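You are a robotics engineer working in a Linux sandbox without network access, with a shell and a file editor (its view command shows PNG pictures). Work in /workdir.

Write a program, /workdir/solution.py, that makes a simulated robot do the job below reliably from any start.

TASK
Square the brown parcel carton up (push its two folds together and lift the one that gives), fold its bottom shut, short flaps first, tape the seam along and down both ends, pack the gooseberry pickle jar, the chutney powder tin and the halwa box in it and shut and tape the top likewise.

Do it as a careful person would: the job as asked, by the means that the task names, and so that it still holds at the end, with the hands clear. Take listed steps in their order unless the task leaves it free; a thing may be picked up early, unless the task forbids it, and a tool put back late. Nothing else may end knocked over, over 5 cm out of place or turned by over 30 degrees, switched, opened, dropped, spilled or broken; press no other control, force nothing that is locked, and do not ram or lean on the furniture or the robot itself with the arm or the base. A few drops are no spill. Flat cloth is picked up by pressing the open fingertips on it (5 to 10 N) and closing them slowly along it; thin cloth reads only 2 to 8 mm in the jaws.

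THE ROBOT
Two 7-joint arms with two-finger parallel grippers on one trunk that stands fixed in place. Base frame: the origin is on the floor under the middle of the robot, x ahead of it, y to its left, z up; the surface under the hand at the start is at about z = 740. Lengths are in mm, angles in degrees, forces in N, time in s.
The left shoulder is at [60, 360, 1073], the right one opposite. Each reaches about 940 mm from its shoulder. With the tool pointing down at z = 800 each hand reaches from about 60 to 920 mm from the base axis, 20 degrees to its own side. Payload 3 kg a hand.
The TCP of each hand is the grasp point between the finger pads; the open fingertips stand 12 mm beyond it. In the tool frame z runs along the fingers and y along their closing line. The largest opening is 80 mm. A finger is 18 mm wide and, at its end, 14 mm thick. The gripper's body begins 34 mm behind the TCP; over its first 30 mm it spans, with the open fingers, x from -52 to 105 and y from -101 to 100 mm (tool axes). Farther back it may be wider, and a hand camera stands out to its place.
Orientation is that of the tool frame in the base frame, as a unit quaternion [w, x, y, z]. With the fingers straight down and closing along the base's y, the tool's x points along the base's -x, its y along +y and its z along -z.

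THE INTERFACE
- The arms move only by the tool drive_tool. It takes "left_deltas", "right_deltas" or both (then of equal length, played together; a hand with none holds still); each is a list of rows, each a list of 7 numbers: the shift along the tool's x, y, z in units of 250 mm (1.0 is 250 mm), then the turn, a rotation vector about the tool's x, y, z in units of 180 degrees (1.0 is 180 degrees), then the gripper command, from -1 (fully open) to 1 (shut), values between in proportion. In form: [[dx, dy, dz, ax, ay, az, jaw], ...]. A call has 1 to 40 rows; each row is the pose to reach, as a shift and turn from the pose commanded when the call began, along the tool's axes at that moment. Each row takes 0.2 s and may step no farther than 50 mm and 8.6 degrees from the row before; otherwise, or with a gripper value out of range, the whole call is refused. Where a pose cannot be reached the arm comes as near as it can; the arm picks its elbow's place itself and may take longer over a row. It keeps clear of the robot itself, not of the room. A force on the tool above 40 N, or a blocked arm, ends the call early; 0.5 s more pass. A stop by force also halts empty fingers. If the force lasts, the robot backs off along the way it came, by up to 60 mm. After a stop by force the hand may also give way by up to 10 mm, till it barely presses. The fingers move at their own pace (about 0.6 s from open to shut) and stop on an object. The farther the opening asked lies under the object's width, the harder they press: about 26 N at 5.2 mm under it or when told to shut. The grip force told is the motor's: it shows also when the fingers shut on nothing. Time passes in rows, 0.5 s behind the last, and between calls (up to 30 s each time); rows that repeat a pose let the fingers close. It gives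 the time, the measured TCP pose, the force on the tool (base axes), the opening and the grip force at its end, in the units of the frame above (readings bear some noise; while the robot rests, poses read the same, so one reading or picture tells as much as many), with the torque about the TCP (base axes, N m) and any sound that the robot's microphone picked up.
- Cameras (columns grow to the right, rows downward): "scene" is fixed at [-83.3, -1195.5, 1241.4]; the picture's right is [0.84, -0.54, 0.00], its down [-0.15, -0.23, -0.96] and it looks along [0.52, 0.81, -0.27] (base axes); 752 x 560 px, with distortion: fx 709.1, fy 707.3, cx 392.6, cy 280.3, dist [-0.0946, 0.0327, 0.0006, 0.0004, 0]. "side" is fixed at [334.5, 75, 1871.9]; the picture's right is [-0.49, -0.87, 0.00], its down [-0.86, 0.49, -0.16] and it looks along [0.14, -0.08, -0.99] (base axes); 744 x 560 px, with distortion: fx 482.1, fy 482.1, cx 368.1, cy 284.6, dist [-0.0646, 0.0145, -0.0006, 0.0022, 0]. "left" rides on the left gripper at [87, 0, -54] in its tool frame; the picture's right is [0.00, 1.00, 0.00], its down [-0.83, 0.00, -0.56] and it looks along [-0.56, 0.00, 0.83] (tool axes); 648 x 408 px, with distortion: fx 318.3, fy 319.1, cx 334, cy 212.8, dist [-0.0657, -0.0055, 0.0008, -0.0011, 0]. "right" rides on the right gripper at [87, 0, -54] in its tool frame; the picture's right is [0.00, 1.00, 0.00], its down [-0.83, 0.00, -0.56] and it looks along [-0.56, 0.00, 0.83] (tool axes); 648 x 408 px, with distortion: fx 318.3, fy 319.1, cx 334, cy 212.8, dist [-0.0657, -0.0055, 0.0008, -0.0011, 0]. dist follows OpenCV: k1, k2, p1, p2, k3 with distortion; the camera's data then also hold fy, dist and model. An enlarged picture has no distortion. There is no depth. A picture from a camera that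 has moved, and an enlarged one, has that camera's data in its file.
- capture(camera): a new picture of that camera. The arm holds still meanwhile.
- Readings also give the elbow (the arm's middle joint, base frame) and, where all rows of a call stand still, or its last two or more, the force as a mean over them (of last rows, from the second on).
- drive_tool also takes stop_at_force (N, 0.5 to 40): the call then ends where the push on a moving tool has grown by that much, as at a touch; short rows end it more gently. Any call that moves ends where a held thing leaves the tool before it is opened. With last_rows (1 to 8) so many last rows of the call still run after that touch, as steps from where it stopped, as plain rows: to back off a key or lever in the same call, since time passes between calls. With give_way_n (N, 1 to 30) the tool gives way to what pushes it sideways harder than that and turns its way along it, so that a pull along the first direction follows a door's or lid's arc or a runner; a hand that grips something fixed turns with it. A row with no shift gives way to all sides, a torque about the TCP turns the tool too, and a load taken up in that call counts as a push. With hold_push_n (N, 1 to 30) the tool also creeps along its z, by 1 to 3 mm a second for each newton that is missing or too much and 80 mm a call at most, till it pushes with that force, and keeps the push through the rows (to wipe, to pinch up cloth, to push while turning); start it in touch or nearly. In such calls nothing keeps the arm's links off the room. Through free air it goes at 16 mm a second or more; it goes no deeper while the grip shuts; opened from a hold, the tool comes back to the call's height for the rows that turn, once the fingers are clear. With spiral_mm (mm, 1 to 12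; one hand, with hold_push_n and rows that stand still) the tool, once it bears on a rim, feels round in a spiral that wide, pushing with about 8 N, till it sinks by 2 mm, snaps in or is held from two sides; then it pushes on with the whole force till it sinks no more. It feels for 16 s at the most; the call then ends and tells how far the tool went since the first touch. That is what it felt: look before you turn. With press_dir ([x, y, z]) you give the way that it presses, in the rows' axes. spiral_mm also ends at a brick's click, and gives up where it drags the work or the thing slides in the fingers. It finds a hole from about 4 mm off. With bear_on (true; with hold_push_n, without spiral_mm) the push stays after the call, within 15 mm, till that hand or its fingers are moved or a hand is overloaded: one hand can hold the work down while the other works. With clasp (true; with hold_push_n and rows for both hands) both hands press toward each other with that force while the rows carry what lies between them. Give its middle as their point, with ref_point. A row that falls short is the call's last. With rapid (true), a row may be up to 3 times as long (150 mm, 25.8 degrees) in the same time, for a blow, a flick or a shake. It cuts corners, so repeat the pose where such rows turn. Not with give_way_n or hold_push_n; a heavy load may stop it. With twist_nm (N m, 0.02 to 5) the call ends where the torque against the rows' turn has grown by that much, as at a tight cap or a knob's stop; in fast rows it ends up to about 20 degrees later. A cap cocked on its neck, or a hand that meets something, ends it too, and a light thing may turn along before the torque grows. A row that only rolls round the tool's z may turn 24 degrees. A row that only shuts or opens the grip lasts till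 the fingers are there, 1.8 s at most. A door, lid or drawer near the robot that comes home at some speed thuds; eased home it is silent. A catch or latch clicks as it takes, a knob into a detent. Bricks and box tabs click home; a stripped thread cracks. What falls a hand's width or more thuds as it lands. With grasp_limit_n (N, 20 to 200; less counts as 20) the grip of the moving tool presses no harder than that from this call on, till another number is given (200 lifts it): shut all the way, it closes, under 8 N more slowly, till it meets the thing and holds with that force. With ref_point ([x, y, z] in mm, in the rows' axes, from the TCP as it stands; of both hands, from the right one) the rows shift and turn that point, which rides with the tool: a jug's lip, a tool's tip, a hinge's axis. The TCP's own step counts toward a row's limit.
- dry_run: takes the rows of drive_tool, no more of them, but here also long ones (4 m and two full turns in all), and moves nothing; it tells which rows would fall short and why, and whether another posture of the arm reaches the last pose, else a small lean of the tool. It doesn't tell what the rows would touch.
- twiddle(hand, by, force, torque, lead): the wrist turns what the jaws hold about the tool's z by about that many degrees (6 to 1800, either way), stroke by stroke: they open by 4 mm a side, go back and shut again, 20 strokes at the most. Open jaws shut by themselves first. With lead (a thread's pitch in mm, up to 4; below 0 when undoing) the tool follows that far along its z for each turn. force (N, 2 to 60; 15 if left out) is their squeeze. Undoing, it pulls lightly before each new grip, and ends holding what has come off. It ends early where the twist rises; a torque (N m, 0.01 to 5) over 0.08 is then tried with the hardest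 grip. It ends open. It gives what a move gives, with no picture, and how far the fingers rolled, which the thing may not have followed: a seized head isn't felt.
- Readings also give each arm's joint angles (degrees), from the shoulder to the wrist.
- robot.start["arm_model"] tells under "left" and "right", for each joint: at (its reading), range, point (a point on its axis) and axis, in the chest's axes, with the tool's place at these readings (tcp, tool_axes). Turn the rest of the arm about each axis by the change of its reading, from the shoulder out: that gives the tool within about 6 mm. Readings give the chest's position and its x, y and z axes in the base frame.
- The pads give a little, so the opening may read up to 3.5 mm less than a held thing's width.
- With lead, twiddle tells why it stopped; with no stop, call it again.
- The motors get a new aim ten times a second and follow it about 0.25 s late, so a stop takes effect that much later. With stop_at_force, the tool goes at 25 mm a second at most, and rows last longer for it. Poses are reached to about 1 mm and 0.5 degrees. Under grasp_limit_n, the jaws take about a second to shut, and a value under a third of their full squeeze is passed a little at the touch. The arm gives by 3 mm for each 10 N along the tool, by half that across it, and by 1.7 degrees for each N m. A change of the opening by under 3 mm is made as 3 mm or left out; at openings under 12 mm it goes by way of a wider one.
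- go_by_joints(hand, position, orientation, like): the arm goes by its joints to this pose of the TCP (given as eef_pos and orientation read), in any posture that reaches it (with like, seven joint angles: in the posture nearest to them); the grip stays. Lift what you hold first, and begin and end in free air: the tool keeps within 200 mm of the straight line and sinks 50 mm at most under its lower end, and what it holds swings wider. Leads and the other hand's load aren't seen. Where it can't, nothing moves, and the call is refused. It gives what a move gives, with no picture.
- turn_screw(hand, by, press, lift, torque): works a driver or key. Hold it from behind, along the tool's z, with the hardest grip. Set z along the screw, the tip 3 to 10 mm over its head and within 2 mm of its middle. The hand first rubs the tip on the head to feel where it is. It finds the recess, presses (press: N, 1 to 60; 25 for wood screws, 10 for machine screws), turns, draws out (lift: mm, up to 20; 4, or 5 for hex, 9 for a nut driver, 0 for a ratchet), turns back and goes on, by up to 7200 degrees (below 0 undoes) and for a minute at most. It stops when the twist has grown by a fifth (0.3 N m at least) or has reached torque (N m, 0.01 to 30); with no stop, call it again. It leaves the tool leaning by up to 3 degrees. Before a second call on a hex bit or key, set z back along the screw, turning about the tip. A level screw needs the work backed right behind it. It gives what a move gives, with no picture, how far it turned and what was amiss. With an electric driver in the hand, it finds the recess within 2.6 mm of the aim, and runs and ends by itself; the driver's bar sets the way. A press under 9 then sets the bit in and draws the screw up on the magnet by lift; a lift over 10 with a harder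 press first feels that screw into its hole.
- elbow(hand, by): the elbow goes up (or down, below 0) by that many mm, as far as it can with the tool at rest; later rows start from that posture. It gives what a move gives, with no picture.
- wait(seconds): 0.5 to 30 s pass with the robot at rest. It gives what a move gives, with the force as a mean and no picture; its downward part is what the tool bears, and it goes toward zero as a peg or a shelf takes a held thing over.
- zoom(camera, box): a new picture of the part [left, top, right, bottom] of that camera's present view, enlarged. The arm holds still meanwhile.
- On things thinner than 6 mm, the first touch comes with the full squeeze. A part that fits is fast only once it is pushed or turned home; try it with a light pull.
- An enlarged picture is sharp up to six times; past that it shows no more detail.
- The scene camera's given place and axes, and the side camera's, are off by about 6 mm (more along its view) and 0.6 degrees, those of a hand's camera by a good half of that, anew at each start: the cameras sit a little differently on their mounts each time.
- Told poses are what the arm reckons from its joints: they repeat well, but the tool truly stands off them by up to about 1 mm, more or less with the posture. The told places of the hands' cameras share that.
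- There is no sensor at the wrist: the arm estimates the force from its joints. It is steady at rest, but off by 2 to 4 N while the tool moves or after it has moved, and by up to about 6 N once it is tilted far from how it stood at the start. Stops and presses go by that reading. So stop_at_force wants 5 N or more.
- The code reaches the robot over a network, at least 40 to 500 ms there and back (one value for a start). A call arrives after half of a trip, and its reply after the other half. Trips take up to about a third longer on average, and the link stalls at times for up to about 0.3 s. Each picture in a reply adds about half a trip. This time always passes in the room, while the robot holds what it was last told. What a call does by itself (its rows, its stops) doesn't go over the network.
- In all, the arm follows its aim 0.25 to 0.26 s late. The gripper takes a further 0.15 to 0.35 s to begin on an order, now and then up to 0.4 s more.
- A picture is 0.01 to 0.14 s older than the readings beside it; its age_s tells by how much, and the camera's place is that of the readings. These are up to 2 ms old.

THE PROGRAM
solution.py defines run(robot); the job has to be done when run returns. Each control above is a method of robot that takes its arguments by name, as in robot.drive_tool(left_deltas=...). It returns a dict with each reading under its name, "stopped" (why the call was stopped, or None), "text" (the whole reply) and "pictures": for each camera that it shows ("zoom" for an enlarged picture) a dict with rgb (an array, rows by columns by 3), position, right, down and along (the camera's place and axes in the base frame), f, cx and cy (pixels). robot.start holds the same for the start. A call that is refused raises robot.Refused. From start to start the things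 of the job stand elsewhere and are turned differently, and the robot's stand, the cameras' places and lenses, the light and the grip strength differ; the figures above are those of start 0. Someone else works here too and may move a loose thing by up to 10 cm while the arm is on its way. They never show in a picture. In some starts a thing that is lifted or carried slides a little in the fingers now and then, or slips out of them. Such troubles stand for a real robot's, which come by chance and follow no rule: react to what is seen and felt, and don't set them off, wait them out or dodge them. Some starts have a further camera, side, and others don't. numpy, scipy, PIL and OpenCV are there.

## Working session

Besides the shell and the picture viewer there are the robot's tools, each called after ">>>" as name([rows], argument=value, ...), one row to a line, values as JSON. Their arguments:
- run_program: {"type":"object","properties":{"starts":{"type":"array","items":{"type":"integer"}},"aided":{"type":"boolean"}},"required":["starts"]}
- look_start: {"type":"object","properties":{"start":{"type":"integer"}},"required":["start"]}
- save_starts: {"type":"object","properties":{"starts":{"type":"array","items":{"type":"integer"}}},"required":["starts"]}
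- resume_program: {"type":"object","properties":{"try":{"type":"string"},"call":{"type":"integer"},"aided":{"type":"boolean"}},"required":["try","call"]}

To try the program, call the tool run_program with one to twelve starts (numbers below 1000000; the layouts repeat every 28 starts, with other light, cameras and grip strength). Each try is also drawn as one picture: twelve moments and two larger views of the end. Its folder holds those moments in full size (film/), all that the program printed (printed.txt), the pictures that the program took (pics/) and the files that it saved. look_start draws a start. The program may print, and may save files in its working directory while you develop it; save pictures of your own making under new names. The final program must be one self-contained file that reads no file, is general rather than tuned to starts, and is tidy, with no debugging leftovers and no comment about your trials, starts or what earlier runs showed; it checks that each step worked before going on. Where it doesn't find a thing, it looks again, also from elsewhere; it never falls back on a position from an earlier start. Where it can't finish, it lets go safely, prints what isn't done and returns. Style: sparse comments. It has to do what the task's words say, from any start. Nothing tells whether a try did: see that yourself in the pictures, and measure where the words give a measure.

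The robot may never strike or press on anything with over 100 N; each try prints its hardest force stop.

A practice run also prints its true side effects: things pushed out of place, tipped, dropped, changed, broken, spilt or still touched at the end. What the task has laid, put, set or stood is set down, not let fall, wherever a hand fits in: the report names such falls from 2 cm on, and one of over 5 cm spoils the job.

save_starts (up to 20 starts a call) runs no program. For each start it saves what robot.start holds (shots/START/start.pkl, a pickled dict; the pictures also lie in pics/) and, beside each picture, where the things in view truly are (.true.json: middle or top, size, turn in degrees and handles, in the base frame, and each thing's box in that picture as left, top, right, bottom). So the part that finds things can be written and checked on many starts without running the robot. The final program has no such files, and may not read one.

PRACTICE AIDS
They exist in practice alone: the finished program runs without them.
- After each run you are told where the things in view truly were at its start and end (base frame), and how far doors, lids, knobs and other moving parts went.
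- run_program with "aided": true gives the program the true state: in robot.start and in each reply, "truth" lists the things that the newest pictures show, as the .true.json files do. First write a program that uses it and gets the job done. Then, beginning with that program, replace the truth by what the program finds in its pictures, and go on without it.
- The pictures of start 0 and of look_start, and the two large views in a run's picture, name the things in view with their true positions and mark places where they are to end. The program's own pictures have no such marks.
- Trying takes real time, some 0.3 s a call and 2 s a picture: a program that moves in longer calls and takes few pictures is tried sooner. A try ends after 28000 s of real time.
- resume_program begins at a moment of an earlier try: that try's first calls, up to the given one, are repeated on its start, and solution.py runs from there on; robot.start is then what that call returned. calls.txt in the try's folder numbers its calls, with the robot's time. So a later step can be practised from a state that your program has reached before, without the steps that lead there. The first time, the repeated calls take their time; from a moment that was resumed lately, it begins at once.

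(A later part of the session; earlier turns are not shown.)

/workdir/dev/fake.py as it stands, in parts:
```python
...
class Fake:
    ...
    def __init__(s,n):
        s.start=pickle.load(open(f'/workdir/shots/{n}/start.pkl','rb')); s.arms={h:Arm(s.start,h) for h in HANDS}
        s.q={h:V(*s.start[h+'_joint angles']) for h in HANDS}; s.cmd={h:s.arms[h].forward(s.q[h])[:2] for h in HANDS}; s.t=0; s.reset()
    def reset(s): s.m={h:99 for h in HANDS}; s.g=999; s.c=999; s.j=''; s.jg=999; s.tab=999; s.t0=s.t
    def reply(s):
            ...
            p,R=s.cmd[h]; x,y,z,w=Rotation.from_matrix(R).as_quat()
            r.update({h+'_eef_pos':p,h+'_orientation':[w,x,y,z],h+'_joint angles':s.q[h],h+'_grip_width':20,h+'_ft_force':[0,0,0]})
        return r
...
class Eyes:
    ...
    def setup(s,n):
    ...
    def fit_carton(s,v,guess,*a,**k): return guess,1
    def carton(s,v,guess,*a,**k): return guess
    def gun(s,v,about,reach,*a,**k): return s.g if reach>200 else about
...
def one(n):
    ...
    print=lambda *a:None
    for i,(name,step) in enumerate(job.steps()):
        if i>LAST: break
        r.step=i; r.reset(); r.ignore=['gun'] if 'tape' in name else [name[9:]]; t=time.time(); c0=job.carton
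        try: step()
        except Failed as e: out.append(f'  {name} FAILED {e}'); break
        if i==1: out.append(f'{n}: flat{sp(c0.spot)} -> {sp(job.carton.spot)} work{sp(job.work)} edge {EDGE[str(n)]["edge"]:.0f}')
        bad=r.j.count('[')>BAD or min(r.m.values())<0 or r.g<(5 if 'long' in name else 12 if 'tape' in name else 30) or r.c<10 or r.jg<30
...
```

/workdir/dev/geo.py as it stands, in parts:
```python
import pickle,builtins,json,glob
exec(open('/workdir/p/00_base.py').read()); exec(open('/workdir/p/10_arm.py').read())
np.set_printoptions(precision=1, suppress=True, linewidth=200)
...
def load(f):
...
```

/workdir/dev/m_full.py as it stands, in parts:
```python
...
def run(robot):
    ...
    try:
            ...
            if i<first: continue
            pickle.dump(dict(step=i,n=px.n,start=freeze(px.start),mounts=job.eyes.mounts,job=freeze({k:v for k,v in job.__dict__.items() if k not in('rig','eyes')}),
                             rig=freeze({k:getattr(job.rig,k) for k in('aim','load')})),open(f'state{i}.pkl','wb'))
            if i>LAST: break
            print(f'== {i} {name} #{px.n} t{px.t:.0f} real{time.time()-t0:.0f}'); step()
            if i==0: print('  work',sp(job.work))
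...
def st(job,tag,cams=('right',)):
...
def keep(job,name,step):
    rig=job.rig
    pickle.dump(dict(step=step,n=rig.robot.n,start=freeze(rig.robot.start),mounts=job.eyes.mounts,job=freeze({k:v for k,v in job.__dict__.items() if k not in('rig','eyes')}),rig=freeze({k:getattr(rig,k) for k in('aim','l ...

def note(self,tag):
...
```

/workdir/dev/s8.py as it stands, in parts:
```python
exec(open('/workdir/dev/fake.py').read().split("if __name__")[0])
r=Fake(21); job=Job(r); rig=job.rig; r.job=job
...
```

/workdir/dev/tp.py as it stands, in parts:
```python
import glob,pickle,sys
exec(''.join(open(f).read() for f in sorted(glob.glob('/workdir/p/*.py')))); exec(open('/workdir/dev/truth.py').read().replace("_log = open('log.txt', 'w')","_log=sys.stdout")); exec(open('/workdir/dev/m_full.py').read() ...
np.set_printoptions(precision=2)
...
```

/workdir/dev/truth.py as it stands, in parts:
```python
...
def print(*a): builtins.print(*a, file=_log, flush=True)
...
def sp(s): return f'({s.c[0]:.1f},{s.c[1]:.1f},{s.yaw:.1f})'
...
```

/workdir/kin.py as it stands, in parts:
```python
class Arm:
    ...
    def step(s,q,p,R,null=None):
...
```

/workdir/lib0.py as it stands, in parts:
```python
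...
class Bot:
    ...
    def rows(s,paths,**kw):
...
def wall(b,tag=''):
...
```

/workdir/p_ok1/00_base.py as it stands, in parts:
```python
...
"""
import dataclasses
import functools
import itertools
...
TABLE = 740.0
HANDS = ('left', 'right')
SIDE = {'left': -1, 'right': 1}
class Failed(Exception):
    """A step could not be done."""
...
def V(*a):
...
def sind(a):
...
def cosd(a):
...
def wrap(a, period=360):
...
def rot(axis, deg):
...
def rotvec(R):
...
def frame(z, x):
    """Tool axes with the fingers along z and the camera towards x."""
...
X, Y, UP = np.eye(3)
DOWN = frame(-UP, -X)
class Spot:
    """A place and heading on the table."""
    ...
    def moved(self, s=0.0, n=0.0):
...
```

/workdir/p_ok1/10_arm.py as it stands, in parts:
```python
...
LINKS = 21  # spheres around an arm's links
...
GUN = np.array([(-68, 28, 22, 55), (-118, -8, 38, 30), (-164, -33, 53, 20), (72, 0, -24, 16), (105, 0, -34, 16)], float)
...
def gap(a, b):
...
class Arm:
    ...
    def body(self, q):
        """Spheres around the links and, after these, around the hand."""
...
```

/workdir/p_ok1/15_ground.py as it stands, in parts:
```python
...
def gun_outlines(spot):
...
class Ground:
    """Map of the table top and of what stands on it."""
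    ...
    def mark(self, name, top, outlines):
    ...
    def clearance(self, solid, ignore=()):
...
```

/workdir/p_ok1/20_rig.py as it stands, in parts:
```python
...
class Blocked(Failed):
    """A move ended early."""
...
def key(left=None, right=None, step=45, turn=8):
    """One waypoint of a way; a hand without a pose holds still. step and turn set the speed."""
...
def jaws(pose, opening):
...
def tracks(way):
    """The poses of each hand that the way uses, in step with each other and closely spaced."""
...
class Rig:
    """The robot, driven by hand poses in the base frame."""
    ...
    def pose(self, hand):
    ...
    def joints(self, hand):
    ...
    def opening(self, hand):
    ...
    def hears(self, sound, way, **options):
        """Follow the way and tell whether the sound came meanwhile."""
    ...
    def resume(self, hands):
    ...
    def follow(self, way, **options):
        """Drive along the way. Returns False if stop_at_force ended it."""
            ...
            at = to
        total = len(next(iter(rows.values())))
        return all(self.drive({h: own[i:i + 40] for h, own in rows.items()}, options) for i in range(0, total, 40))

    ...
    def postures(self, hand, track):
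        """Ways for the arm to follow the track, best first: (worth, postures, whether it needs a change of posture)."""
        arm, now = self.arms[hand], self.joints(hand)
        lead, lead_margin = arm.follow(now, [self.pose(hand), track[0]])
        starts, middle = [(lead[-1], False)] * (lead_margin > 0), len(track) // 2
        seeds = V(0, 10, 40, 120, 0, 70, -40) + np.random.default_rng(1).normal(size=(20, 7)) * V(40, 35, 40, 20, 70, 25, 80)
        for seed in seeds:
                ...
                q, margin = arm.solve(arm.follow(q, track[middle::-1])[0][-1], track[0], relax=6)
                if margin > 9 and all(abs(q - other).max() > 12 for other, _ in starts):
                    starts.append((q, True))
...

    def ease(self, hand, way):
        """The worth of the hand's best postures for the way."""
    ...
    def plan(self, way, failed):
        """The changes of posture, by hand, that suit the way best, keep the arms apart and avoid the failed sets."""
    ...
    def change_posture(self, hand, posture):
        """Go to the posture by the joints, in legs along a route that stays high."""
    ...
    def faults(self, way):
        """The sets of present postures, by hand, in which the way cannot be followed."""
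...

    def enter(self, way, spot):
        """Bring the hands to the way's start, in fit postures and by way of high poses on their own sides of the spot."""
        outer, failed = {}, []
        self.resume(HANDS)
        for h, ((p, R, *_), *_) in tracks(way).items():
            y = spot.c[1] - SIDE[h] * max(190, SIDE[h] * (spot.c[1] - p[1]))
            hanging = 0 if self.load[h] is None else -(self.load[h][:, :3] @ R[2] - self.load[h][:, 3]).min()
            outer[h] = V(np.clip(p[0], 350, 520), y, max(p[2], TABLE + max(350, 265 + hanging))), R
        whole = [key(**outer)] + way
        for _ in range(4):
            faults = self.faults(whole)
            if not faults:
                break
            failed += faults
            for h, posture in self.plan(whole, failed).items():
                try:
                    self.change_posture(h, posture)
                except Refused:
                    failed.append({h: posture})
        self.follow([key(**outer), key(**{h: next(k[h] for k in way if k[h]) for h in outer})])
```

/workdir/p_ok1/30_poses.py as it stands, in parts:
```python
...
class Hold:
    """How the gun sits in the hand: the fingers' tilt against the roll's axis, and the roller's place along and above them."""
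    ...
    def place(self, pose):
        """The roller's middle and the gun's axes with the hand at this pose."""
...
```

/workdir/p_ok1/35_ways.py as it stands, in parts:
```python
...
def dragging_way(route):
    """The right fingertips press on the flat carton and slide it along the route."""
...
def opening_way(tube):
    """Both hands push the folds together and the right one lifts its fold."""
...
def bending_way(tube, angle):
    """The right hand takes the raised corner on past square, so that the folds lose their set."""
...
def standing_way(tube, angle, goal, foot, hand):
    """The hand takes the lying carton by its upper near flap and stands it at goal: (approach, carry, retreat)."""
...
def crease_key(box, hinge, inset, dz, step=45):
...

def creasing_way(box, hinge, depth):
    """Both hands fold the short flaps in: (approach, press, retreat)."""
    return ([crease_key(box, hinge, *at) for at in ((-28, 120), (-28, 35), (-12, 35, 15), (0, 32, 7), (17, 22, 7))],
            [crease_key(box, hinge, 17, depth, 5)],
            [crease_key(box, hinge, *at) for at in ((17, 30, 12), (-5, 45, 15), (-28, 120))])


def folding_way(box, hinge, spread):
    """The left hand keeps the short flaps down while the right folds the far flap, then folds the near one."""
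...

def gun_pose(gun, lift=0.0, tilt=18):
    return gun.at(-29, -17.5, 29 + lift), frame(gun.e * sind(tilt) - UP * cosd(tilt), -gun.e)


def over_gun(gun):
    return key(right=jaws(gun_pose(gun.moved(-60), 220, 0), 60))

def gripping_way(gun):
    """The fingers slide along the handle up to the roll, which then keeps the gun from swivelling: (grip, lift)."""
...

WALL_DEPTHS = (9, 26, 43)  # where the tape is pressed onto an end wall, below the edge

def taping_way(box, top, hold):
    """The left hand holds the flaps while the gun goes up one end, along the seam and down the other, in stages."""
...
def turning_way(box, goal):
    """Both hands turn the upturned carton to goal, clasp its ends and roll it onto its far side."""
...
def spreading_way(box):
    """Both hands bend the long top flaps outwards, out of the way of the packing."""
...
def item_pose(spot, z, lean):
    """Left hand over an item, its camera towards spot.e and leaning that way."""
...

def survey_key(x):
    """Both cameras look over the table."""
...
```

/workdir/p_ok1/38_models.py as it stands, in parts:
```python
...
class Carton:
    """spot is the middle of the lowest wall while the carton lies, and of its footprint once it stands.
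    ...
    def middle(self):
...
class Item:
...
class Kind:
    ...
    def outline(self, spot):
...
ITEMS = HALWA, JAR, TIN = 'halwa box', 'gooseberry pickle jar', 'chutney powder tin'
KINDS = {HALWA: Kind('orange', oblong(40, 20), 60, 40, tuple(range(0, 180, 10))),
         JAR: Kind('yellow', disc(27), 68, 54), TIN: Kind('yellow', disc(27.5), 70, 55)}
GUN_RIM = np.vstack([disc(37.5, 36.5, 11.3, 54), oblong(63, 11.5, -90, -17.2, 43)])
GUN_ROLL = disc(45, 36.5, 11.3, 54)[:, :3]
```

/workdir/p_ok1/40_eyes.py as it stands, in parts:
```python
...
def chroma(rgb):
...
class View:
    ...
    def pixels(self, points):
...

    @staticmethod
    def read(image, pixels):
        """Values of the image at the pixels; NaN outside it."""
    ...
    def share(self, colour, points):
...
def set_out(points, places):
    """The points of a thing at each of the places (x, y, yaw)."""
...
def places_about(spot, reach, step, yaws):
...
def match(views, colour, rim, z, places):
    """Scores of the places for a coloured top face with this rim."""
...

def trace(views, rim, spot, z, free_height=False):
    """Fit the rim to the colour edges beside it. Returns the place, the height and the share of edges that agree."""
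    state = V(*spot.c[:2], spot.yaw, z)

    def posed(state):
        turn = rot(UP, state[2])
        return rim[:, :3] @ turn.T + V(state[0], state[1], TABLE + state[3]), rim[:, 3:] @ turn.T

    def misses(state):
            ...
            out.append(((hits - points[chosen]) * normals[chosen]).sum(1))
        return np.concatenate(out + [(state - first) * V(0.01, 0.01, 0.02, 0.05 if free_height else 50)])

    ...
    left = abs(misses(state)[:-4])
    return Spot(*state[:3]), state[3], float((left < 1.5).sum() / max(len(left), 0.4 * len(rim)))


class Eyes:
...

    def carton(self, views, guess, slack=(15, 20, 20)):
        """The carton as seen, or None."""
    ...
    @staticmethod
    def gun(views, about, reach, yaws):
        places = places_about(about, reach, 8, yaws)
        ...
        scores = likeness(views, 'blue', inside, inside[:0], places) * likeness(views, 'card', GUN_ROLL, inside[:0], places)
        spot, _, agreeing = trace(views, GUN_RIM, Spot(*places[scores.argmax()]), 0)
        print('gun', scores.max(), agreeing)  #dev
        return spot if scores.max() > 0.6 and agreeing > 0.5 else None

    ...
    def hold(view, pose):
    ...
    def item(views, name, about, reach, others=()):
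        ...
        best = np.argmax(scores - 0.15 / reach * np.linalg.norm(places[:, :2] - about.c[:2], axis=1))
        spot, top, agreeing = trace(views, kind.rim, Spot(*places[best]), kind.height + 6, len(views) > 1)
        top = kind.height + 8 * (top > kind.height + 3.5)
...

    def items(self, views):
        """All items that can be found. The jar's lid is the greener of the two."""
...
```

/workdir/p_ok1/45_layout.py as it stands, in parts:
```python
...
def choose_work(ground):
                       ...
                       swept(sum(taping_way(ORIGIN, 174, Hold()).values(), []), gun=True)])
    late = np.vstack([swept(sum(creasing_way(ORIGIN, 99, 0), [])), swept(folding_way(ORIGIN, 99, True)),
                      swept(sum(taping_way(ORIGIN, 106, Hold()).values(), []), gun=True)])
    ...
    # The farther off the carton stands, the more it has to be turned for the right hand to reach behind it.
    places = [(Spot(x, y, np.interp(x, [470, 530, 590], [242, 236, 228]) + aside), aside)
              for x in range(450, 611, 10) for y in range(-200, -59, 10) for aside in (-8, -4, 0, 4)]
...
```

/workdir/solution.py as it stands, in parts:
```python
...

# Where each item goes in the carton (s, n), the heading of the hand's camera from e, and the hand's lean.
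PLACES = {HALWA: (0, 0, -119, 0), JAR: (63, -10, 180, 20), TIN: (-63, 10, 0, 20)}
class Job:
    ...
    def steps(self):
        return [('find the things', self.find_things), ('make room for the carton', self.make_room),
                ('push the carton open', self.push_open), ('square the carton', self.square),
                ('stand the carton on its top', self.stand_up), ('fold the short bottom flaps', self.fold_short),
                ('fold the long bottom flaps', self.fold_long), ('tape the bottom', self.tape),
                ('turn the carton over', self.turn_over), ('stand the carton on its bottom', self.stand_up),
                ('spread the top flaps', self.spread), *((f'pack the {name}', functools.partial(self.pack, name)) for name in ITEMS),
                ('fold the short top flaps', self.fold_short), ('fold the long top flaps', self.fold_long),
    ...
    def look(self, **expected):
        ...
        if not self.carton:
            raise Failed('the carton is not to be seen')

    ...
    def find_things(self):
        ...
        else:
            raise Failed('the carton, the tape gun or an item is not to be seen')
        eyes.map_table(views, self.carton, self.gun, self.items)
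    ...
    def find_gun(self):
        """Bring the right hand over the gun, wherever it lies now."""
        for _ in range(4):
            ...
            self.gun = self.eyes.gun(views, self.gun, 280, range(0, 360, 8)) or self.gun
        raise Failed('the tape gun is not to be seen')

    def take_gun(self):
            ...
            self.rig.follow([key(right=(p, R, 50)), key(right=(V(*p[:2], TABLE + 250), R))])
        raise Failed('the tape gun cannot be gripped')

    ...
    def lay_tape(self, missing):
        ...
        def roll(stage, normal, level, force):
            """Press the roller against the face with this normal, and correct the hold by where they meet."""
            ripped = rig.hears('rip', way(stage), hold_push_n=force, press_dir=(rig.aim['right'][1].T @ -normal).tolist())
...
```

View /workdir/view/a.png

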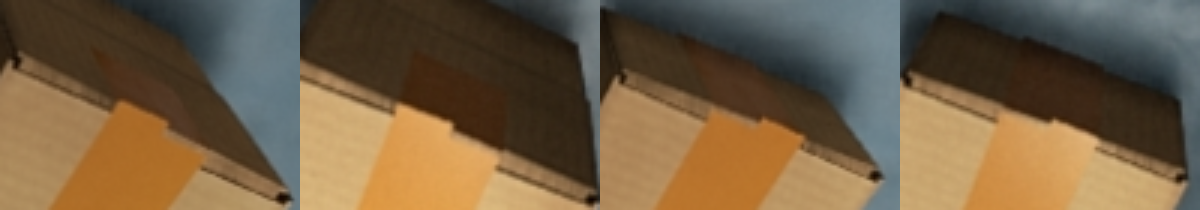

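```bash
cd /workdir; cat > p/50_job.py <<'E'


# ---------------------------------------------------------------- the job

# Where each item goes in the carton (s, n), the heading of the hand's camera from e, and the hand's lean.
PLACES = {HALWA: (0, 0, -119, 0), JAR: (63, -10, 180, 20), TIN: (-63, 10, 0, 20)}
FLOOR = 7  # height of the carton's floor
TRIES = 5


class Job:
    def __init__(self, robot):
        self.ground = Ground()
        self.rig = Rig(robot, self.ground)
        self.eyes = Eyes(self.rig, self.ground)
        self.carton = self.expected = self.work = self.turning = self.gun = self.gun_home = None
        self.items, self.views, self.loose, self.hold = {}, [], set(), Hold()

    def steps(self):
        """Each step's name, its action, and the test of what is seen afterwards."""
        def shutting(end):
            return [(f'fold the short {end} flaps', self.fold_short, lambda: self.carton.short > 35 and self.carton.angle > 78),
                    (f'fold the long {end} flaps', self.fold_long, lambda: self.carton.long > 28),
                    (f'tape the {end}', self.tape, self.is_taped)]

        return [('find the things', self.find_things, lambda: self.work is not None),
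                ('push the carton open', self.push_open, lambda: self.carton.angle > 20),
                ('square the carton', self.square, lambda: self.carton.angle > 52),
                ('stand the carton on its top', self.stand_up, lambda: self.carton.standing),
                *shutting('bottom'),
                ('turn the carton over', self.turn_over, lambda: self.carton.shut),
                ('stand the carton on its bottom', self.stand_up, lambda: self.carton.standing),
                ('spread the top flaps', self.spread, lambda: self.carton.long < -35),
                *((f'pack the {name}', functools.partial(self.pack, name), functools.partial(self.is_packed, name)) for name in ITEMS),
                *shutting('top')]

    def perform(self, action, test):
        for _ in range(TRIES):
            try:
                action()
            except Blocked as mishap:
                print('Interrupted:', mishap)
                self.rig.withdraw()
                self.free_hands()
            self.look()
            if test():
                return
        raise Failed(f'it did not work in {TRIES} tries')

    def free_hands(self):
        for _ in range(3):
            try:
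                return self.put_gun(self.gun) if self.rig.load['right'] is not None else None
            except Blocked:
                self.rig.withdraw()

    def expect(self, **changes):
        self.expected = dataclasses.replace(self.carton, **changes)

    def look(self):
        """Find the carton, either as expected or as it was: from above, and failing that from elsewhere."""
        guesses = [carton for carton in (self.expected, self.carton) if carton]
        self.expected, self.views = None, []
        for viewpoint in (perch_key, near_key, lambda spot: survey_key(400)) if guesses else ():
            try:
                self.rig.enter([viewpoint(guesses[0].middle())], guesses[0].middle())
            except Blocked:
                self.rig.withdraw()
            self.views += self.eyes.take()
            found = self.eyes.carton(self.views, guesses)
            if found:
                self.carton = found
                return
        raise Failed('the carton is not to be seen')

    def do(self, way):
        self.rig.enter(way, self.carton.middle())
        self.rig.follow(way[1:])

    def find_things(self):
        rig, eyes = self.rig, self.eyes
        for x in (330, 400, 270):
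            rig.follow([survey_key(x)])
            views = eyes.take()
            guess = eyes.seek_carton(views, Carton(Spot(550, -120, 280)), 260, 88)
            for viewpoint in (near_key, perch_key):
                rig.follow([viewpoint(guess.middle())])
                views += eyes.take()
            carton, agreeing = eyes.fit_carton(views, guess, (0.3, 0.1, 0.1), calibrate=True)
            self.gun, self.items = eyes.gun(views, Spot(580, -480, 0), 240, range(-48, 73, 8), 0.3), eyes.items(views)
            if agreeing > 0.85 and self.gun and len(self.items) == len(ITEMS):
                eyes.map_table(views, carton, self.gun, self.items)
                self.carton, self.work = carton, choose_work(self.ground)
                return
        raise Failed('the carton, the tape gun or an item is not to be seen')

    def push_open(self):
        for _ in range(3):
            route = choose_squaring(self.ground, self.carton.spot, self.work)
            if np.linalg.norm(route[-1].c - route[0].c) + abs(route[-1].yaw - route[0].yaw) == 0:
                break
            self.expect(spot=route[-1])
            self.do(dragging_way(route))
            self.look()
        self.expect(spot=self.carton.spot.moved(60), angle=40)
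        self.do(opening_way(self.carton.spot))

    def square(self):
        self.expect(spot=self.carton.spot.moved(75), angle=62)
        self.do(bending_way(self.carton.spot, self.carton.angle))

    def stand_up(self):
        ways = {h: standing_way(self.carton.spot, self.carton.angle, self.work, self.carton.foot, h) for h in HANDS}
        hand = max(HANDS, key=lambda h: self.rig.ease(h, sum(ways[h], [])))
        self.expect(spot=self.work, standing=True, angle=max(72, self.carton.angle))
        self.do(sum(ways[hand], []))

    def fold_short(self):
        approach, press, retreat = creasing_way(self.carton.spot, self.carton.hinge)
        self.rig.enter(approach + press + retreat, self.carton.spot)
        self.rig.follow(approach[1:])
        # The flaps jam until they have drawn the carton square, so they are worked in.
        for _ in range(8):
            self.rig.follow(press, stop_at_force=18)
            if all(self.rig.pose(h)[0][2] < press[0][h][0][2] + (12 if self.carton.shut else 6) for h in HANDS):
                self.expect(angle=90, short=55)
                break
            self.rig.follow(retreat[:1] + approach[-1:])
        self.rig.follow(retreat)

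    def fold_long(self):
        self.loose = {(end, depth) for end in ('near', 'far') for depth in WALL_DEPTHS}
        self.expect(long=46)
        self.do(folding_way(self.carton.spot, self.carton.hinge, self.carton.long < -25))

    def find_gun(self):
        """Bring the right hand over the gun, wherever it lies now."""
        for _ in range(4):
            self.rig.enter([over_gun(self.gun)] + sum(gripping_way(self.gun), []), self.carton.spot)
            views = self.eyes.take(['right'])
            gun = self.eyes.gun(views, self.gun, 112, self.gun.yaw + np.arange(-56, 57, 8), 0.65)
            if gun:
                near, self.gun = np.linalg.norm(gun.c - self.gun.c) < 30 and abs(wrap(gun.yaw - self.gun.yaw)) < 15, gun
                self.ground.mark('gun', 58, gun_outlines(gun))
                if near:
                    return
            else:
                for x in (330, 420):
                    self.rig.enter([survey_key(x)], Spot(x, -100, 0))
                    views += self.eyes.take()
                self.gun = self.eyes.gun(views, self.gun, 320, range(0, 360, 12), 0.25) or self.gun
        raise Failed('the tape gun is not to be seen')

    def take_gun(self):
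        for _ in range(TRIES):
            self.find_gun()
            self.gun_home, self.hold = self.gun_home or self.gun, Hold()
            grip, lift = gripping_way(self.gun)
            try:
                self.rig.follow(grip)
                if 18 < self.rig.opening('right') < 26:
                    self.rig.follow(lift)
                    self.rig.load['right'] = GUN
                    return
            except Blocked as mishap:
                print('Interrupted:', mishap)
            self.rig.withdraw()
        raise Failed('the tape gun cannot be gripped')

    def put_gun(self, spot):
        def at(lift, step=45):
            return key(right=gun_pose(spot, lift, self.hold), step=step)

        self.rig.enter([at(330), at(0)], self.carton.spot)
        self.rig.follow([at(25, 30)])
        self.rig.follow([at(0, 5)], stop_at_force=12)
        self.rig.load['right'], self.gun = None, spot
        self.ground.mark('gun', 58, gun_outlines(spot))
        self.rig.follow([key(right=jaws(self.rig.aim['right'], 56))] * 3 + [at(250)])

    def lay_tape(self):
        """One pass with the gun. A stretch of an end wall is taped once tape is heard to come off the roll there."""
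        rig, box, top = self.rig, self.carton.spot, self.carton.hinge + 6

        def way(stage):
            return taping_way(box, top, self.hold)[stage]

        def roll(stage, normal, level, force):
            """Press the roller against the face with this normal, and correct the hold by where they meet."""
            ripped = rig.hears('rip', way(stage), hold_push_n=force, press_dir=(rig.aim['right'][1].T @ -normal).tolist())
            miss = (self.hold.place(rig.pose('right'))[0] - box.at(0, 0, top)) @ normal - level
            self.note(stage)  #dev
            if abs(miss) > 20:
                raise Blocked('the roller has missed the carton')
            self.hold.along += miss
            return ripped

        rig.enter(sum(taping_way(box, top, self.hold).values(), []), box)
        self.hold = self.eyes.hold(self.eyes.take(['left'])[0], rig.pose('right')) or self.hold
        self.note('show')  #dev
        rig.follow(way('hold'))
        # The grip bears little steady push across the gun, so the tape is dabbed onto the near wall.
        for stage in (('near', depth) for depth in WALL_DEPTHS[::-1]):
            for _ in range(4):
                if stage in self.loose:
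                    rig.follow(way(stage)[:1])
                    if rig.hears('rip', way(stage)[1:], rapid=True):
                        self.loose.remove(stage)
                    self.hold.along, self.hold.tilt = self.hold.along + 0.8, self.hold.tilt - 0.3
                    self.note(stage)  #dev
        rig.follow(way('over'))
        roll('begin', UP, 10, 9)
        rig.follow(way('let go'))
        roll('along', UP, 10, 9)
        rig.follow(way('round'))
        for stage in (('far', depth) for depth in WALL_DEPTHS):
            if any(roll(stage, box.e, 114, force) for force in (6, 7.5, 9) if stage in self.loose):
                self.loose.remove(stage)
        if not rig.hears('snap', way('cut')):
            print('The tape was not heard to part.')
        rig.follow(way('clear'))

    def tape(self):
        self.take_gun()
        if not self.carton.shut:
            self.turning = choose_turning(self.ground, self.carton.spot)
            self.gun = choose_parking(self.ground, self.gun_home, swept(turning_way(self.carton.spot, self.turning)))
        else:
            self.gun = self.gun_home
        self.lay_tape()
        self.expect(long=90, short=90)
        self.put_gun(self.gun)

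    def is_taped(self):
        return not self.loose and self.carton.long > 75 and self.eyes.seam_taped(self.views, self.carton)

    def turn_over(self):
        self.expect(spot=self.turning.moved(0, 35), standing=False, shut=True, short=0, long=0)
        self.do(turning_way(self.carton.spot, self.turning))

    def spread(self):
        self.expect(long=-58)
        self.do(spreading_way(self.carton.spot))

    def find_item(self, name):
        """Bring the left hand over the item, wherever it stands now."""
        for height in (150, 150, 330, 150):
            spot, views = self.items[name].spot, []
            for aside in (-45, 45):
                above = [key((spot.c + V(-height / 4, aside, 70 + height), DOWN, 80))]
                self.rig.follow(above) if views else self.rig.enter(above, self.carton.spot)
                views += self.eyes.take(['left'])
            others = [item.spot for other, item in self.items.items() if other != name and KINDS[other].colour == KINDS[name].colour]
            item = self.eyes.item(views, name, spot, height, others)
            if item:
                self.items[name] = item
                self.ground.mark(name, item.top, [KINDS[name].outline(item.spot)])
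                if height < 200 and np.linalg.norm(item.spot.c - spot.c) < 40:
                    return item
        raise Failed(f'the {name} is not to be seen')

    def place_of(self, name):
        s, n, facing, _ = PLACES[name]
        return Spot(*self.carton.spot.at(s, n)[:2], self.carton.spot.yaw + facing)

    def pack(self, name):
        item, goal, lean = self.find_item(name), self.place_of(name), PLACES[name][3]
        yaws = range(0, 360, 20) if lean else (item.spot.yaw, item.spot.yaw + 180)

        def ways(yaw):
            return packing_way(Spot(*item.spot.c[:2], yaw), item.top, KINDS[name].width, goal, lean)

        def worth(yaw):
            take, carry, lower, _ = ways(yaw)
            margin = self.rig.arms['left'].follow(self.rig.joints('left'), [k['left'] for k in take + carry + lower])[1]
            return min(self.ground.clearance(swept(take), [name]), 8) * 3 + min(margin, 15) - 0.03 * abs(wrap(yaw - goal.yaw))

        take, carry, lower, leave = ways(max(yaws, key=worth))
        self.rig.enter(take + carry + lower + leave, self.carton.spot)
        self.rig.follow(take[1:], grasp_limit_n=20)
        if abs(self.rig.opening('left') - KINDS[name].width + 2) > 6:
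            raise Blocked(f'the {name} is not in the fingers')
        self.rig.follow(carry)
        self.rig.follow(lower, stop_at_force=10)
        self.rig.follow([key(jaws(self.rig.aim['left'], KINDS[name].width + 9))] * 3 + leave, grasp_limit_n=200)

    def is_packed(self, name):
        if self.eyes.inside(self.views, name, self.place_of(name)):
            del self.items[name], self.ground.things[name]
        return name not in self.items


def run(robot):
    job = Job(robot)
    steps = job.steps()
    try:
        while steps:
            job.perform(*steps[0][1:])
            del steps[0]
    except Failed as failure:
        job.rig.withdraw()
        job.free_hands()
        print(f'Stopped: {failure}. Not done: ' + '; '.join(name for name, _, _ in steps))
    else:
        print('The carton is packed and taped.')
E
python3 - <<'E'
def sub(f,old,new):
    s=open(f).read(); assert old in s,(f,old); open(f,'w').write(s.replace(old,new))
f='p/35_ways.py'
sub(f,"def creasing_way(box, hinge, depth):","def creasing_way(box, hinge):")
sub(f,"crease_key(box, hinge, 17, depth, 5)","crease_key(box, hinge, 17, -7, 5)")
sub(f,'''def gun_pose(gun, lift=0.0, tilt=18):
    return gun.at(-29, -17.5, 29 + lift), frame(gun.e * sind(tilt) - UP * cosd(tilt), -gun.e)
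''','''def gun_pose(gun, lift=0.0, hold=Hold()):
    """Right hand holding the gun where it lies on its side."""
    return gun.at(144 - hold.along, -17.5, 29 - hold.above + lift), rot(UP, gun.yaw) @ hold.tool
''')
sub(f,"gun_pose(gun.moved(-60), 220, 0)","gun_pose(gun.moved(-60), 220, Hold(0))")
sub(f,"WALL_DEPTHS = (9, 26, 43)","WALL_DEPTHS = (10, 26, 42)")
sub(f,'''def survey_key(x):''','''def packing_way(spot, top, width, goal, lean):
    """The left hand takes an item by its top and sets it into the carton: (take, carry, lower, leave)."""
    def at(place, z, step=45, turn=8):
        return key(item_pose(place, z, lean), step=step, turn=turn)

    z, release = (top - 3, 83) if lean else (top - 5, 67)
    return ([key(jaws(item_pose(spot, z + 170, lean), width + 20)), at(spot, z + 30), at(spot, z, 10), key(jaws(item_pose(spot, z, lean), 0))],
            [at(spot, z + 20, 10), at(spot, 265, 30), at(goal, 265, 35, 6), at(goal, release + 75, 25)],
            [at(goal, release, 6)], [at(goal, release + 50, 15), at(goal, 265)])


def survey_key(x):''')
sub('p/45_layout.py',"creasing_way(ORIGIN, 99, 0)","creasing_way(ORIGIN, 99)")
sub('p/45_layout.py',"np.interp(x, [470, 530, 590], [242, 236, 228])","np.interp(x, [470, 530, 590], [236, 230, 222])")
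f='p/40_eyes.py'
s=open(f).read(); a=s.index("    def carton(self, views, guess, slack"); b=s.index("    @staticmethod\n    def gun(")
sub(f,s[a:b],'''    def carton(self, views, guesses, slack=(15, 20, 20)):
        """The carton as seen, starting from the guess that suits best; or None."""
        fits = []
        for seeking, guess in itertools.product((False, True), guesses):
            fits.append(self.fit_carton(views, self.seek_carton(views, guess, 140, 48) if seeking else guess, slack))
            if fits[-1][1] > 0.87:
                break
        found, agreeing = max(fits, key=lambda fit: fit[1])
        return found if agreeing > 0.7 else None

    @staticmethod
    def seam_taped(views, carton):
        """Whether the whole seam is more orange than the card beside it."""
        points = np.array([[carton.spot.at(s, n, carton.hinge + 6) for n in (-14, -8, 8, 14, -50, -40, 40, 50)] for s in range(-92, 93, 8)])
        cool = np.array([chroma(view.read(view.rgb, view.pixels(points)))[0] for view in views])
        contrast = np.nan_to_num(cool[..., 4:].mean(-1) - cool[..., :4].mean(-1)).max(0)
        print('seam', contrast.min().round(2), np.median(contrast).round(2))  #dev
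        return contrast.min() > 0.2

''')
sub(f,"def gun(views, about, reach, yaws):","def gun(views, about, reach, yaws, least):")
sub(f,"scores.max() > 0.6 and agreeing > 0.5","scores.max() > least and agreeing > 0.6")
s=open(f).read(); a=s.index("        spot, top, agreeing = trace(views, kind.rim"); b=s.index("    def items(self")
sub(f,s[a:b],'''        spot = trace(views, kind.rim, Spot(*places[best]), kind.height + 6)[0]
        beside = set_out(kind.rim[:, :3] + 6 * kind.rim[:, 3:], V(*spot.c[:2], spot.yaw)[None])[0]
        on_table = np.nan_to_num([view.share('table', beside) for view in views]).max(0).mean()
        top = kind.height + BOARD * (on_table < 0.45)
        spot, agreeing = trace(views, kind.rim, spot, top)
        print('item', name[:5], scores[best].round(2), round(agreeing, 2), on_table.round(2))  #dev
        return Item(spot, top) if scores[best] > 0.4 and agreeing > 0.5 else None

    @staticmethod
    def inside(views, name, spot):
        """Whether one of the views shows the item's top near this spot in the carton."""
        kind = KINDS[name]
        score = max(match([view], kind.colour, kind.rim, kind.height + FLOOR, places_about(spot, 20, 5, kind.yaws)).max() for view in views)
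        print('inside', name[:5], score)  #dev
        return score > 0.5

''')
sub(f,'''def trace(views, rim, spot, z, free_height=False):
    """Fit the rim to the colour edges beside it. Returns the place, the height and the share of edges that agree."""
    state = V(*spot.c[:2], spot.yaw, z)
''','''def trace(views, rim, spot, z):
    """Fit the rim at height z to the colour edges beside it. Returns the place and the share of edges that agree."""
    state = V(*spot.c[:2], spot.yaw)
''')
sub(f,"TABLE + state[3])","TABLE + z)")
sub(f,"V(0.01, 0.01, 0.02, 0.05 if free_height else 50)","V(0.01, 0.01, 0.02)")
sub(f,"[:-4])\n    return Spot(*state[:3]), state[3], float","[:-3])\n    return Spot(*state), float")
sub(f,"spot, _, agreeing = trace(views, GUN_RIM","spot, agreeing = trace(views, GUN_RIM")
sub('p/38_models.py',"GUN_RIM =","BOARD, FLOOR = 8, 7  # heights of the board that the items come on, and of the carton's floor\nGUN_RIM =")
sub('p/50_job.py',"FLOOR = 7  # height of the carton's floor\n","")
f='p/20_rig.py'
sub(f,'''                    failed.append({h: posture})
        self.follow([key(**outer), key(**{h: next(k[h] for k in way if k[h]) for h in outer})])
''','''                    failed.append({h: posture})
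        else:
            if self.faults(whole):
                raise Blocked('no posture suits the work')
        self.follow([key(**outer), key(**{h: next(k[h] for k in way if k[h]) for h in outer})])

    def withdraw(self):
        """Let go of everything but a load, back off, rise and uncross the arms."""
        self.resume(HANDS)
        loose, back, high = {}, {}, {}
        for h, (p, R, _) in self.aim.items():
            if self.opening(h) < 10:
                self.load[h] = None
            empty = self.load[h] is None
            loose[h] = p, R, min(80, self.opening(h) + 14) * empty
            back[h] = p - R[:, 2] * 40 * empty * (p[2] < TABLE + 250), R
            high[h] = V(*back[h][0][:2], max(back[h][0][2], TABLE + (270 if empty else 420))), R
        way = [key(**loose)] * 3 + [key(**back, step=15), key(**high, step=30)]
        p, R = high['left']
        if p[1] < high['right'][0][1] + 150:
            way += [key((V(min(p[0], 330), y, p[2]), R)) for y in (p[1], 300)]
        for stretch in (way[:4], way[4:5], way[5:]):
            with contextlib.suppress(Blocked):
                self.follow(stretch)
''')
sub(f,"total = len(next(iter(rows.values())))","total = max(map(len, rows.values()), default=0)")
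sub('p/00_base.py',"import dataclasses\n","import contextlib\nimport dataclasses\n")
f='dev/m_full.py'
sub(f,"for i,(name,step) in enumerate(job.steps()):","for i,(name,step,test) in enumerate(job.steps()):")
sub(f,"real{time.time()-t0:.0f}'); step()","real{time.time()-t0:.0f}'); job.perform(step,test)")
sub(f,"if k not in('rig','eyes')}),\n","if k not in('rig','eyes','views')}),\n")
sub(f,"if k not in('rig','eyes')}),rig","if k not in('rig','eyes','views')}),rig")
f='dev/fake.py'
sub(f,"def carton(s,v,guess,*a,**k): return guess","def carton(s,v,guess,*a,**k): return guess[0]\n    def seam_taped(s,*a): return True\n    def inside(s,*a): return True")
sub(f,"for i,(name,step) in enumerate","for i,(name,step,test) in enumerate")
sub(f,"try: step()","try: step(); job.look()\n        except Failed as e: out.append(f'{n}  {name} FAILED {e} {r.j}'); break\n        try: test()")
sub(f,"'_grip_width':20","'_grip_width':s.w")
sub(f,"s.t=0; s.reset()","s.t=0; s.w=20; s.reset()")
sub(f,"r.step=i; r.reset();","r.step=i; r.reset(); r.w=KINDS[name[9:]].width if 'pack' in name else 20;")
sub(f,"-> {sp(job.carton.spot)} work","-> {sp(job.carton.spot.moved(-60))} work")
E
export OMP_NUM_THREADS=1; time python3 dev/fake.py 21 0 19 -v
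```

```text
   0 find the things    L  24 R  16 gap 172 room 338 jumps        999  
21  push the carton open FAILED no posture reaches the work [l0j7 r0j7]
   0 find the things    L  15 R  11 gap 172 room 355 jumps        999  
0  push the carton open FAILED no posture suits the work [l0j7]lllr
   0 find the things    L  28 R  23 gap 126 room 370 jumps        999  
19  push the carton open FAILED no posture reaches the work [r0j7]
real	0m25.959s
user	0m45.543s
sys	0m0.202s
```

```bash
cd /workdir; export OMP_NUM_THREADS=1; cat > /tmp/d.py <<'E'
exec(open('/workdir/dev/fake.py').read().split("if __name__")[0])
r=Fake(21); job=Job(r); r.job=job; job.eyes.setup(21); r.ignore=[]; job.find_things(); P=builtins.print
P(sp(job.carton.spot),sp(job.work)); rt=choose_squaring(job.ground,job.carton.spot,job.work); P(sp(rt[0]),sp(rt[-1]))
_p=Rig.postures
def postures(s,h,t): o=_p(s,h,t); P(h,len(o),t[0][0],t[len(t)//2][0],s.joints(h),[round(x[0]) for x in o]); return o
Rig.postures=postures
job.push_open()
E
python3 /tmp/d.py 2>&1 | tail -12
```

```text
(490.0,-10.0,270.0) (450.0,-60.0,240.0)
(490.0,-10.0,270.0) (490.0,-10.0,270.0)
left 1 [ 490.   112.6 1090. ] [490.   60.5 756.2] [ 29.4 -23.9   5.1 121.9   2.1  81.9 -56.1] [4]
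right 2 [ 490. -271. 1090.] [ 490.  -235.4  869.7] [ 47.  -40.  -23.  130.9 -14.5  87.  -60.3] [-1, -2]
```

```bash
cd /workdir; export OMP_NUM_THREADS=1; sed -i 's/job.find_things();/job.find_things(); job.look();/' /tmp/d.py; echo "job.look(); P('ok')" >> /tmp/d.py; python3 /tmp/d.py 2>&1 | tail -12; python3 dev/s11.py 21 1 | tail -20
```

```text
(490.0,-10.0,270.0) (490.0,-10.0,270.0)
left 0 [ 490.   112.6 1090. ] [490.   60.5 756.2] [ 29.4 -23.9   5.2 121.9   2.1  82.  -56.1] []
right 2 [ 490. -271. 1090.] [ 490.  -235.4  869.7] [ 46.9 -40.2 -22.9 131.  -14.6  87.  -60.2] [-1, -2]
Traceback (most recent call last):
  File "/tmp/d.py", line 7, in <module>
    job.push_open()
    ~~~~~~~~~~~~~^^
  File "<string>", line 1123, in push_open
  File "<string>", line 1094, in do
  File "<string>", line 504, in enter
  File "<string>", line 434, in plan
Blocked: no posture reaches the work
faults [{'left': array([ 111,  -47,  -70,  127,  -40,   70, -209])}, {'right': array([ 102,  -74,  -63,  131,  -60,   99, -209])}] [l0j7 r0j7]
  left now [ 29 -24   5 122   2  82 -56]
  right now [ 47 -40 -23 131 -15  87 -60]
    -1 J [  2 -20   9 137   3  63  99] m8 j7@46/66 room148
    -2 J [ 29 -20 -16 137  -6  63 107] m7 j7@65/66 room156
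21  push the carton open FAILED no posture reaches the work [l0j7 r0j7]
```

```bash
cd /workdir; cat > dev/ed.py <<'E'
def sub(f,old,new):
    f='/workdir/'+f; s=open(f).read(); assert old in s,(f,old); open(f,'w').write(s.replace(old,new))
def cut(f,a,b,new):
    s=open('/workdir/'+f).read(); i=s.index(a); j=s.index(b,i+1) if b else len(s); open('/workdir/'+f,'w').write(s[:i]+new+s[j:])
E
python3 - <<'E'
exec(open('dev/ed.py').read())
f='p/20_rig.py'
cut(f,"    def enter(self","    def withdraw",'''    def enter(self, way, spot):
        """Bring the hands to the way's start, in fit postures and by way of high poses on their own sides of the spot."""
        neutral, outer, failed = {}, {}, []
        self.resume(HANDS)
        for h, ((p, R, *_), *_) in tracks(way).items():
            y = spot.c[1] - SIDE[h] * max(190, SIDE[h] * (spot.c[1] - p[1]))
            hanging = 0 if self.load[h] is None else -(self.load[h][:, :3] @ R[2] - self.load[h][:, 3]).min()
            outer[h] = V(np.clip(p[0], 350, 520), y, max(p[2], TABLE + max(350, 265 + hanging))), R
            unwinding = self.load[h] is None and np.linalg.norm(rotvec(self.aim[h][1].T @ R)) > 2
            neutral[h] = outer[h][0], DOWN if unwinding else R
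        lead = [key(**neutral), key(**outer), key(**{h: next(k[h] for k in way if k[h]) for h in outer})]
        for _ in range(5):
            faults = self.faults(lead + way)
            if not faults:
                return self.follow(lead)
            failed += faults
            for h, posture in self.plan(lead + way, failed).items():
                try:
                    self.change_posture(h, posture)
                except Refused:
                    failed.append({h: posture})
        raise Blocked('no posture suits the work')

''')
sub(f,"seeds = V(0, 10, 40, 120, 0, 70, -40) + np.random.default_rng(1).normal(size=(20, 7)) * V(40, 35, 40, 20, 70, 25, 80)",
"seeds = V(0, 0, 20, 120, 0, 70, -20) + np.random.default_rng(1).normal(size=(24, 7)) * V(40, 35, 40, 20, 60, 25, 90)")
sub(f,"if margin > 9 and all(","if margin > 0 and all(")
sub(f,"        arm, now = self.arms[hand], self.joints(hand)\n\n        def legs","        arm, now = self.arms[hand], self.joints(hand)\n        posture = np.clip(posture, arm.low + 14, arm.high - 14)\n\n        def legs")
E
export OMP_NUM_THREADS=1; time python3 dev/fake.py 21 0 19 -v
```

```text
   0 find the things    L  24 R  16 gap 172 room 338 jumps        999  
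21: flat(490.0,-10.0,270.0) -> (490.0,-10.0,270.0) work(450.0,-60.0,240.0) edge 312
   1 push the carton op L   6 R   9 gap 128 room  22 jumps        999  
   2 square the carton  L   5 R  17 gap 134 room  37 jumps        999  
   3 stand the carton o L  18 R  38 gap  88 room 192 jumps        999  
   4 fold the short bot L  22 R   2 gap 139 room 103 jumps [r9j4]rr  224  
   5 fold the long bott L  17 R  39 gap   7 room 137 jumps        999  [425. -45. 912.][479. -77. 970.]
   6 tape the bottom    L  19 R  12 gap  17 room  41 jumps [o14]r  250  [ 415. -121.  946.][ 489.    8. 1102.]
   7 turn the carton ov L  26 R   1 gap 121 room  20 jumps [r9j4]r  151  
   8 stand the carton o L   3 R  39 gap  87 room 188 jumps        999  
   9 spread the top fla L  15 R  38 gap  36 room 137 jumps        999  
  10 pack the halwa box L  18 R  39 gap 113 room  18 jumps        999  
  11 pack the gooseberr L  22 R  39 gap 143 room  20 jumps        999  
  12 pack the chutney p L  16 R  39 gap  96 room  55 jumps        999  
21  fold the short top flaps FAILED no posture suits the work [r11j4]r[r10j4]r[r10j4]r[r9j4][r9j4]r
   0 find the things    L  15 R  11 gap 172 room 355 jumps        999  
0  push the carton open FAILED no posture suits the work [l8j7]lr[l8j7][l8j7][l8j7][l8j7]
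   0 find the things    L  28 R  23 gap 126 room 341 jumps        999  
19: flat(697.2,-31.6,259.0) -> (620.0,-20.0,262.0) work(610.0,-180.0,222.0) edge 508
   1 push the carton op L  15 R   7 gap 128 room  43 jumps        999  
   2 square the carton  L  16 R  37 gap 134 room  58 jumps        999  
   3 stand the carton o L  44 R   3 gap 214 room 170 jumps        999  
19  fold the short bottom flaps FAILED no posture suits the work [l14j4]l[l14j4]l[l14j4]ll[l14j4]l[l14j4]l
real	0m49.790s
user	1m13.673s
sys	0m0.120s
```

```bash
cd /workdir; export OMP_NUM_THREADS=1; cat > /tmp/d.py <<'E'
exec(open('/workdir/dev/fake.py').read().split("if __name__")[0])
r=Fake(21); job=Job(r); rig=job.rig; r.job=job; P=builtins.print
for x,y,yaw in((455,-100,245),(530,-110,236),(590,-130,228)):
    box=Spot(x,y,yaw); st=taping_way(box,174,Hold()); way=sum(st.values(),[]); T=tracks(way)
    C={h:[(w,qs,[rig.arms[h].body(q) for q in qs]) for w,qs,ch in rig.postures(h,T[h])[:4]] for h in HANDS}
    for a in C['left'][:3]:
      for b in C['right'][:2]:
        g=np.array([min(gap(p[:LINKS],q),gap(p,q[:LINKS])) for p,q in zip(a[2],b[2])]); k=g.argmin(); A,B=a[2][k],b[2][k]
        D=np.linalg.norm(A[:,None,:3]-B[None,:,:3],axis=2)-A[:,None,3]-B[None,:,3]; i,j=np.unravel_index(D.argmin(),D.shape); L=lambda p:V((p[:3]-box.c)@box.e,(p[:3]-box.c)@box.n,p[2]-914).round()
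        P(x,round(a[0]),round(b[0]),round(g[k]),k,i,j,L(A[i]),L(B[j]),'tcp',L(T['left'][k][0]),a[1][k].round(),b[1][k].round())
E
python3 /tmp/d.py 2>&1 | tail -22
```

```text
455 12 21 -33 38 51 13 [ 70.  -0. 312.] [ 89.  35. 366.] tcp [70.  0. 67.] [-65. -54. 102. 100.  55.  74.  88.] [ 27.  33.  -8.  89.  57. 112.  24.]
455 12 14 -10 38 51 13 [ 70.  -0. 312.] [115.  60. 363.] tcp [70.  0. 67.] [-65. -54. 102. 100.  55.  74.  88.] [  8.  33.  17.  90.  48. 105.  28.]
455 10 21 -33 38 51 13 [ 70.  -0. 312.] [ 89.  35. 366.] tcp [70.  0. 67.] [-74. -36. 120. 102.  35.  63.  98.] [ 27.  33.  -8.  89.  57. 112.  24.]
455 10 14 -10 38 51 13 [ 70.  -0. 312.] [115.  60. 363.] tcp [70.  0. 67.] [-74. -36. 120. 102.  35.  63.  98.] [  8.  33.  17.  90.  48. 105.  28.]
455 -14 21 -33 38 51 13 [ 70.  -0. 312.] [ 89.  35. 366.] tcp [70.  0. 67.] [115.  84. -99.  98.  82.  98.  81.] [ 27.  33.  -8.  89.  57. 112.  24.]
455 -14 14 -10 38 51 13 [ 70.  -0. 312.] [115.  60. 363.] tcp [70.  0. 67.] [115.  84. -99.  98.  82.  98.  81.] [  8.  33.  17.  90.  48. 105.  28.]
530 13 21 -40 38 51 13 [ 70.  -0. 312.] [111.  35. 339.] tcp [70.  0. 67.] [-77. -57. 105.  89.  56.  78.  78.] [ 22.  43.  -9.  73.  63. 113.  31.]
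530 13 14 -8 38 51 13 [ 70.  -0. 312.] [134.  61. 336.] tcp [70.  0. 67.] [-77. -57. 105.  89.  56.  78.  78.] [  7.  43.  14.  74.  51. 106.  35.]
530 2 21 -40 38 51 13 [ 70.  -0. 312.] [111.  35. 339.] tcp [70.  0. 67.] [ 29.  31.  26.  92. -15.  61. 116.] [ 22.  43.  -9.  73.  63. 113.  31.]
530 2 14 -8 38 51 13 [ 70.  -0. 312.] [134.  61. 336.] tcp [70.  0. 67.] [ 29.  31.  26.  92. -15.  61. 116.] [  7.  43.  14.  74.  51. 106.  35.]
530 0 21 -43 36 19 10 [ 180. -140.  277.] [ 212. -129.  329.] tcp [ 70. -90.  70.] [121.  79. -98. 108.  77.  94.  67.] [ 22.  43.  -9.  73.  63. 113.  31.]
530 0 14 -12 37 19 10 [178. -99. 276.] [240. -99. 344.] tcp [ 70. -45.  68.] [113.  77. -95.  99.  77.  93.  70.] [  7.  43.  14.  74.  51. 106.  35.]
590 21 15 -28 39 51 14 [ 70.  -0. 312.] [ 76.  55. 336.] tcp [70.  0. 67.] [50. 37. -2. 78.  1. 65. 96.] [ 16.  53.  -9.  57.  68. 114.  38.]
590 21 9 -6 39 51 14 [ 70.  -0. 312.] [ 95.  75. 335.] tcp [70.  0. 67.] [50. 37. -2. 78.  1. 65. 96.] [  4.  53.  13.  58.  53. 107.  41.]
590 11 15 -28 39 51 14 [ 70.  -0. 312.] [ 76.  55. 336.] tcp [70.  0. 67.] [ 65.  39. -23.  78.  15.  66.  88.] [ 16.  53.  -9.  57.  68. 114.  38.]
590 11 9 -6 39 51 14 [ 70.  -0. 312.] [ 95.  75. 335.] tcp [70.  0. 67.] [ 65.  39. -23.  78.  15.  66.  88.] [  4.  53.  13.  58.  53. 107.  41.]
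590 11 15 -48 51 17 10 [ 203. -105.  231.] [ 235. -105.  244.] tcp [70.  0.  7.] [-92. -59. 120.  78.  52.  72.  72.] [ 15.  59.  -9.  45.  67. 119.  57.]
590 11 9 -25 51 17 10 [ 203. -105.  231.] [248. -91. 264.] tcp [70.  0.  7.] [-92. -59. 120.  78.  52.  72.  72.] [  6.  59.  12.  47.  52. 114.  60.]
```

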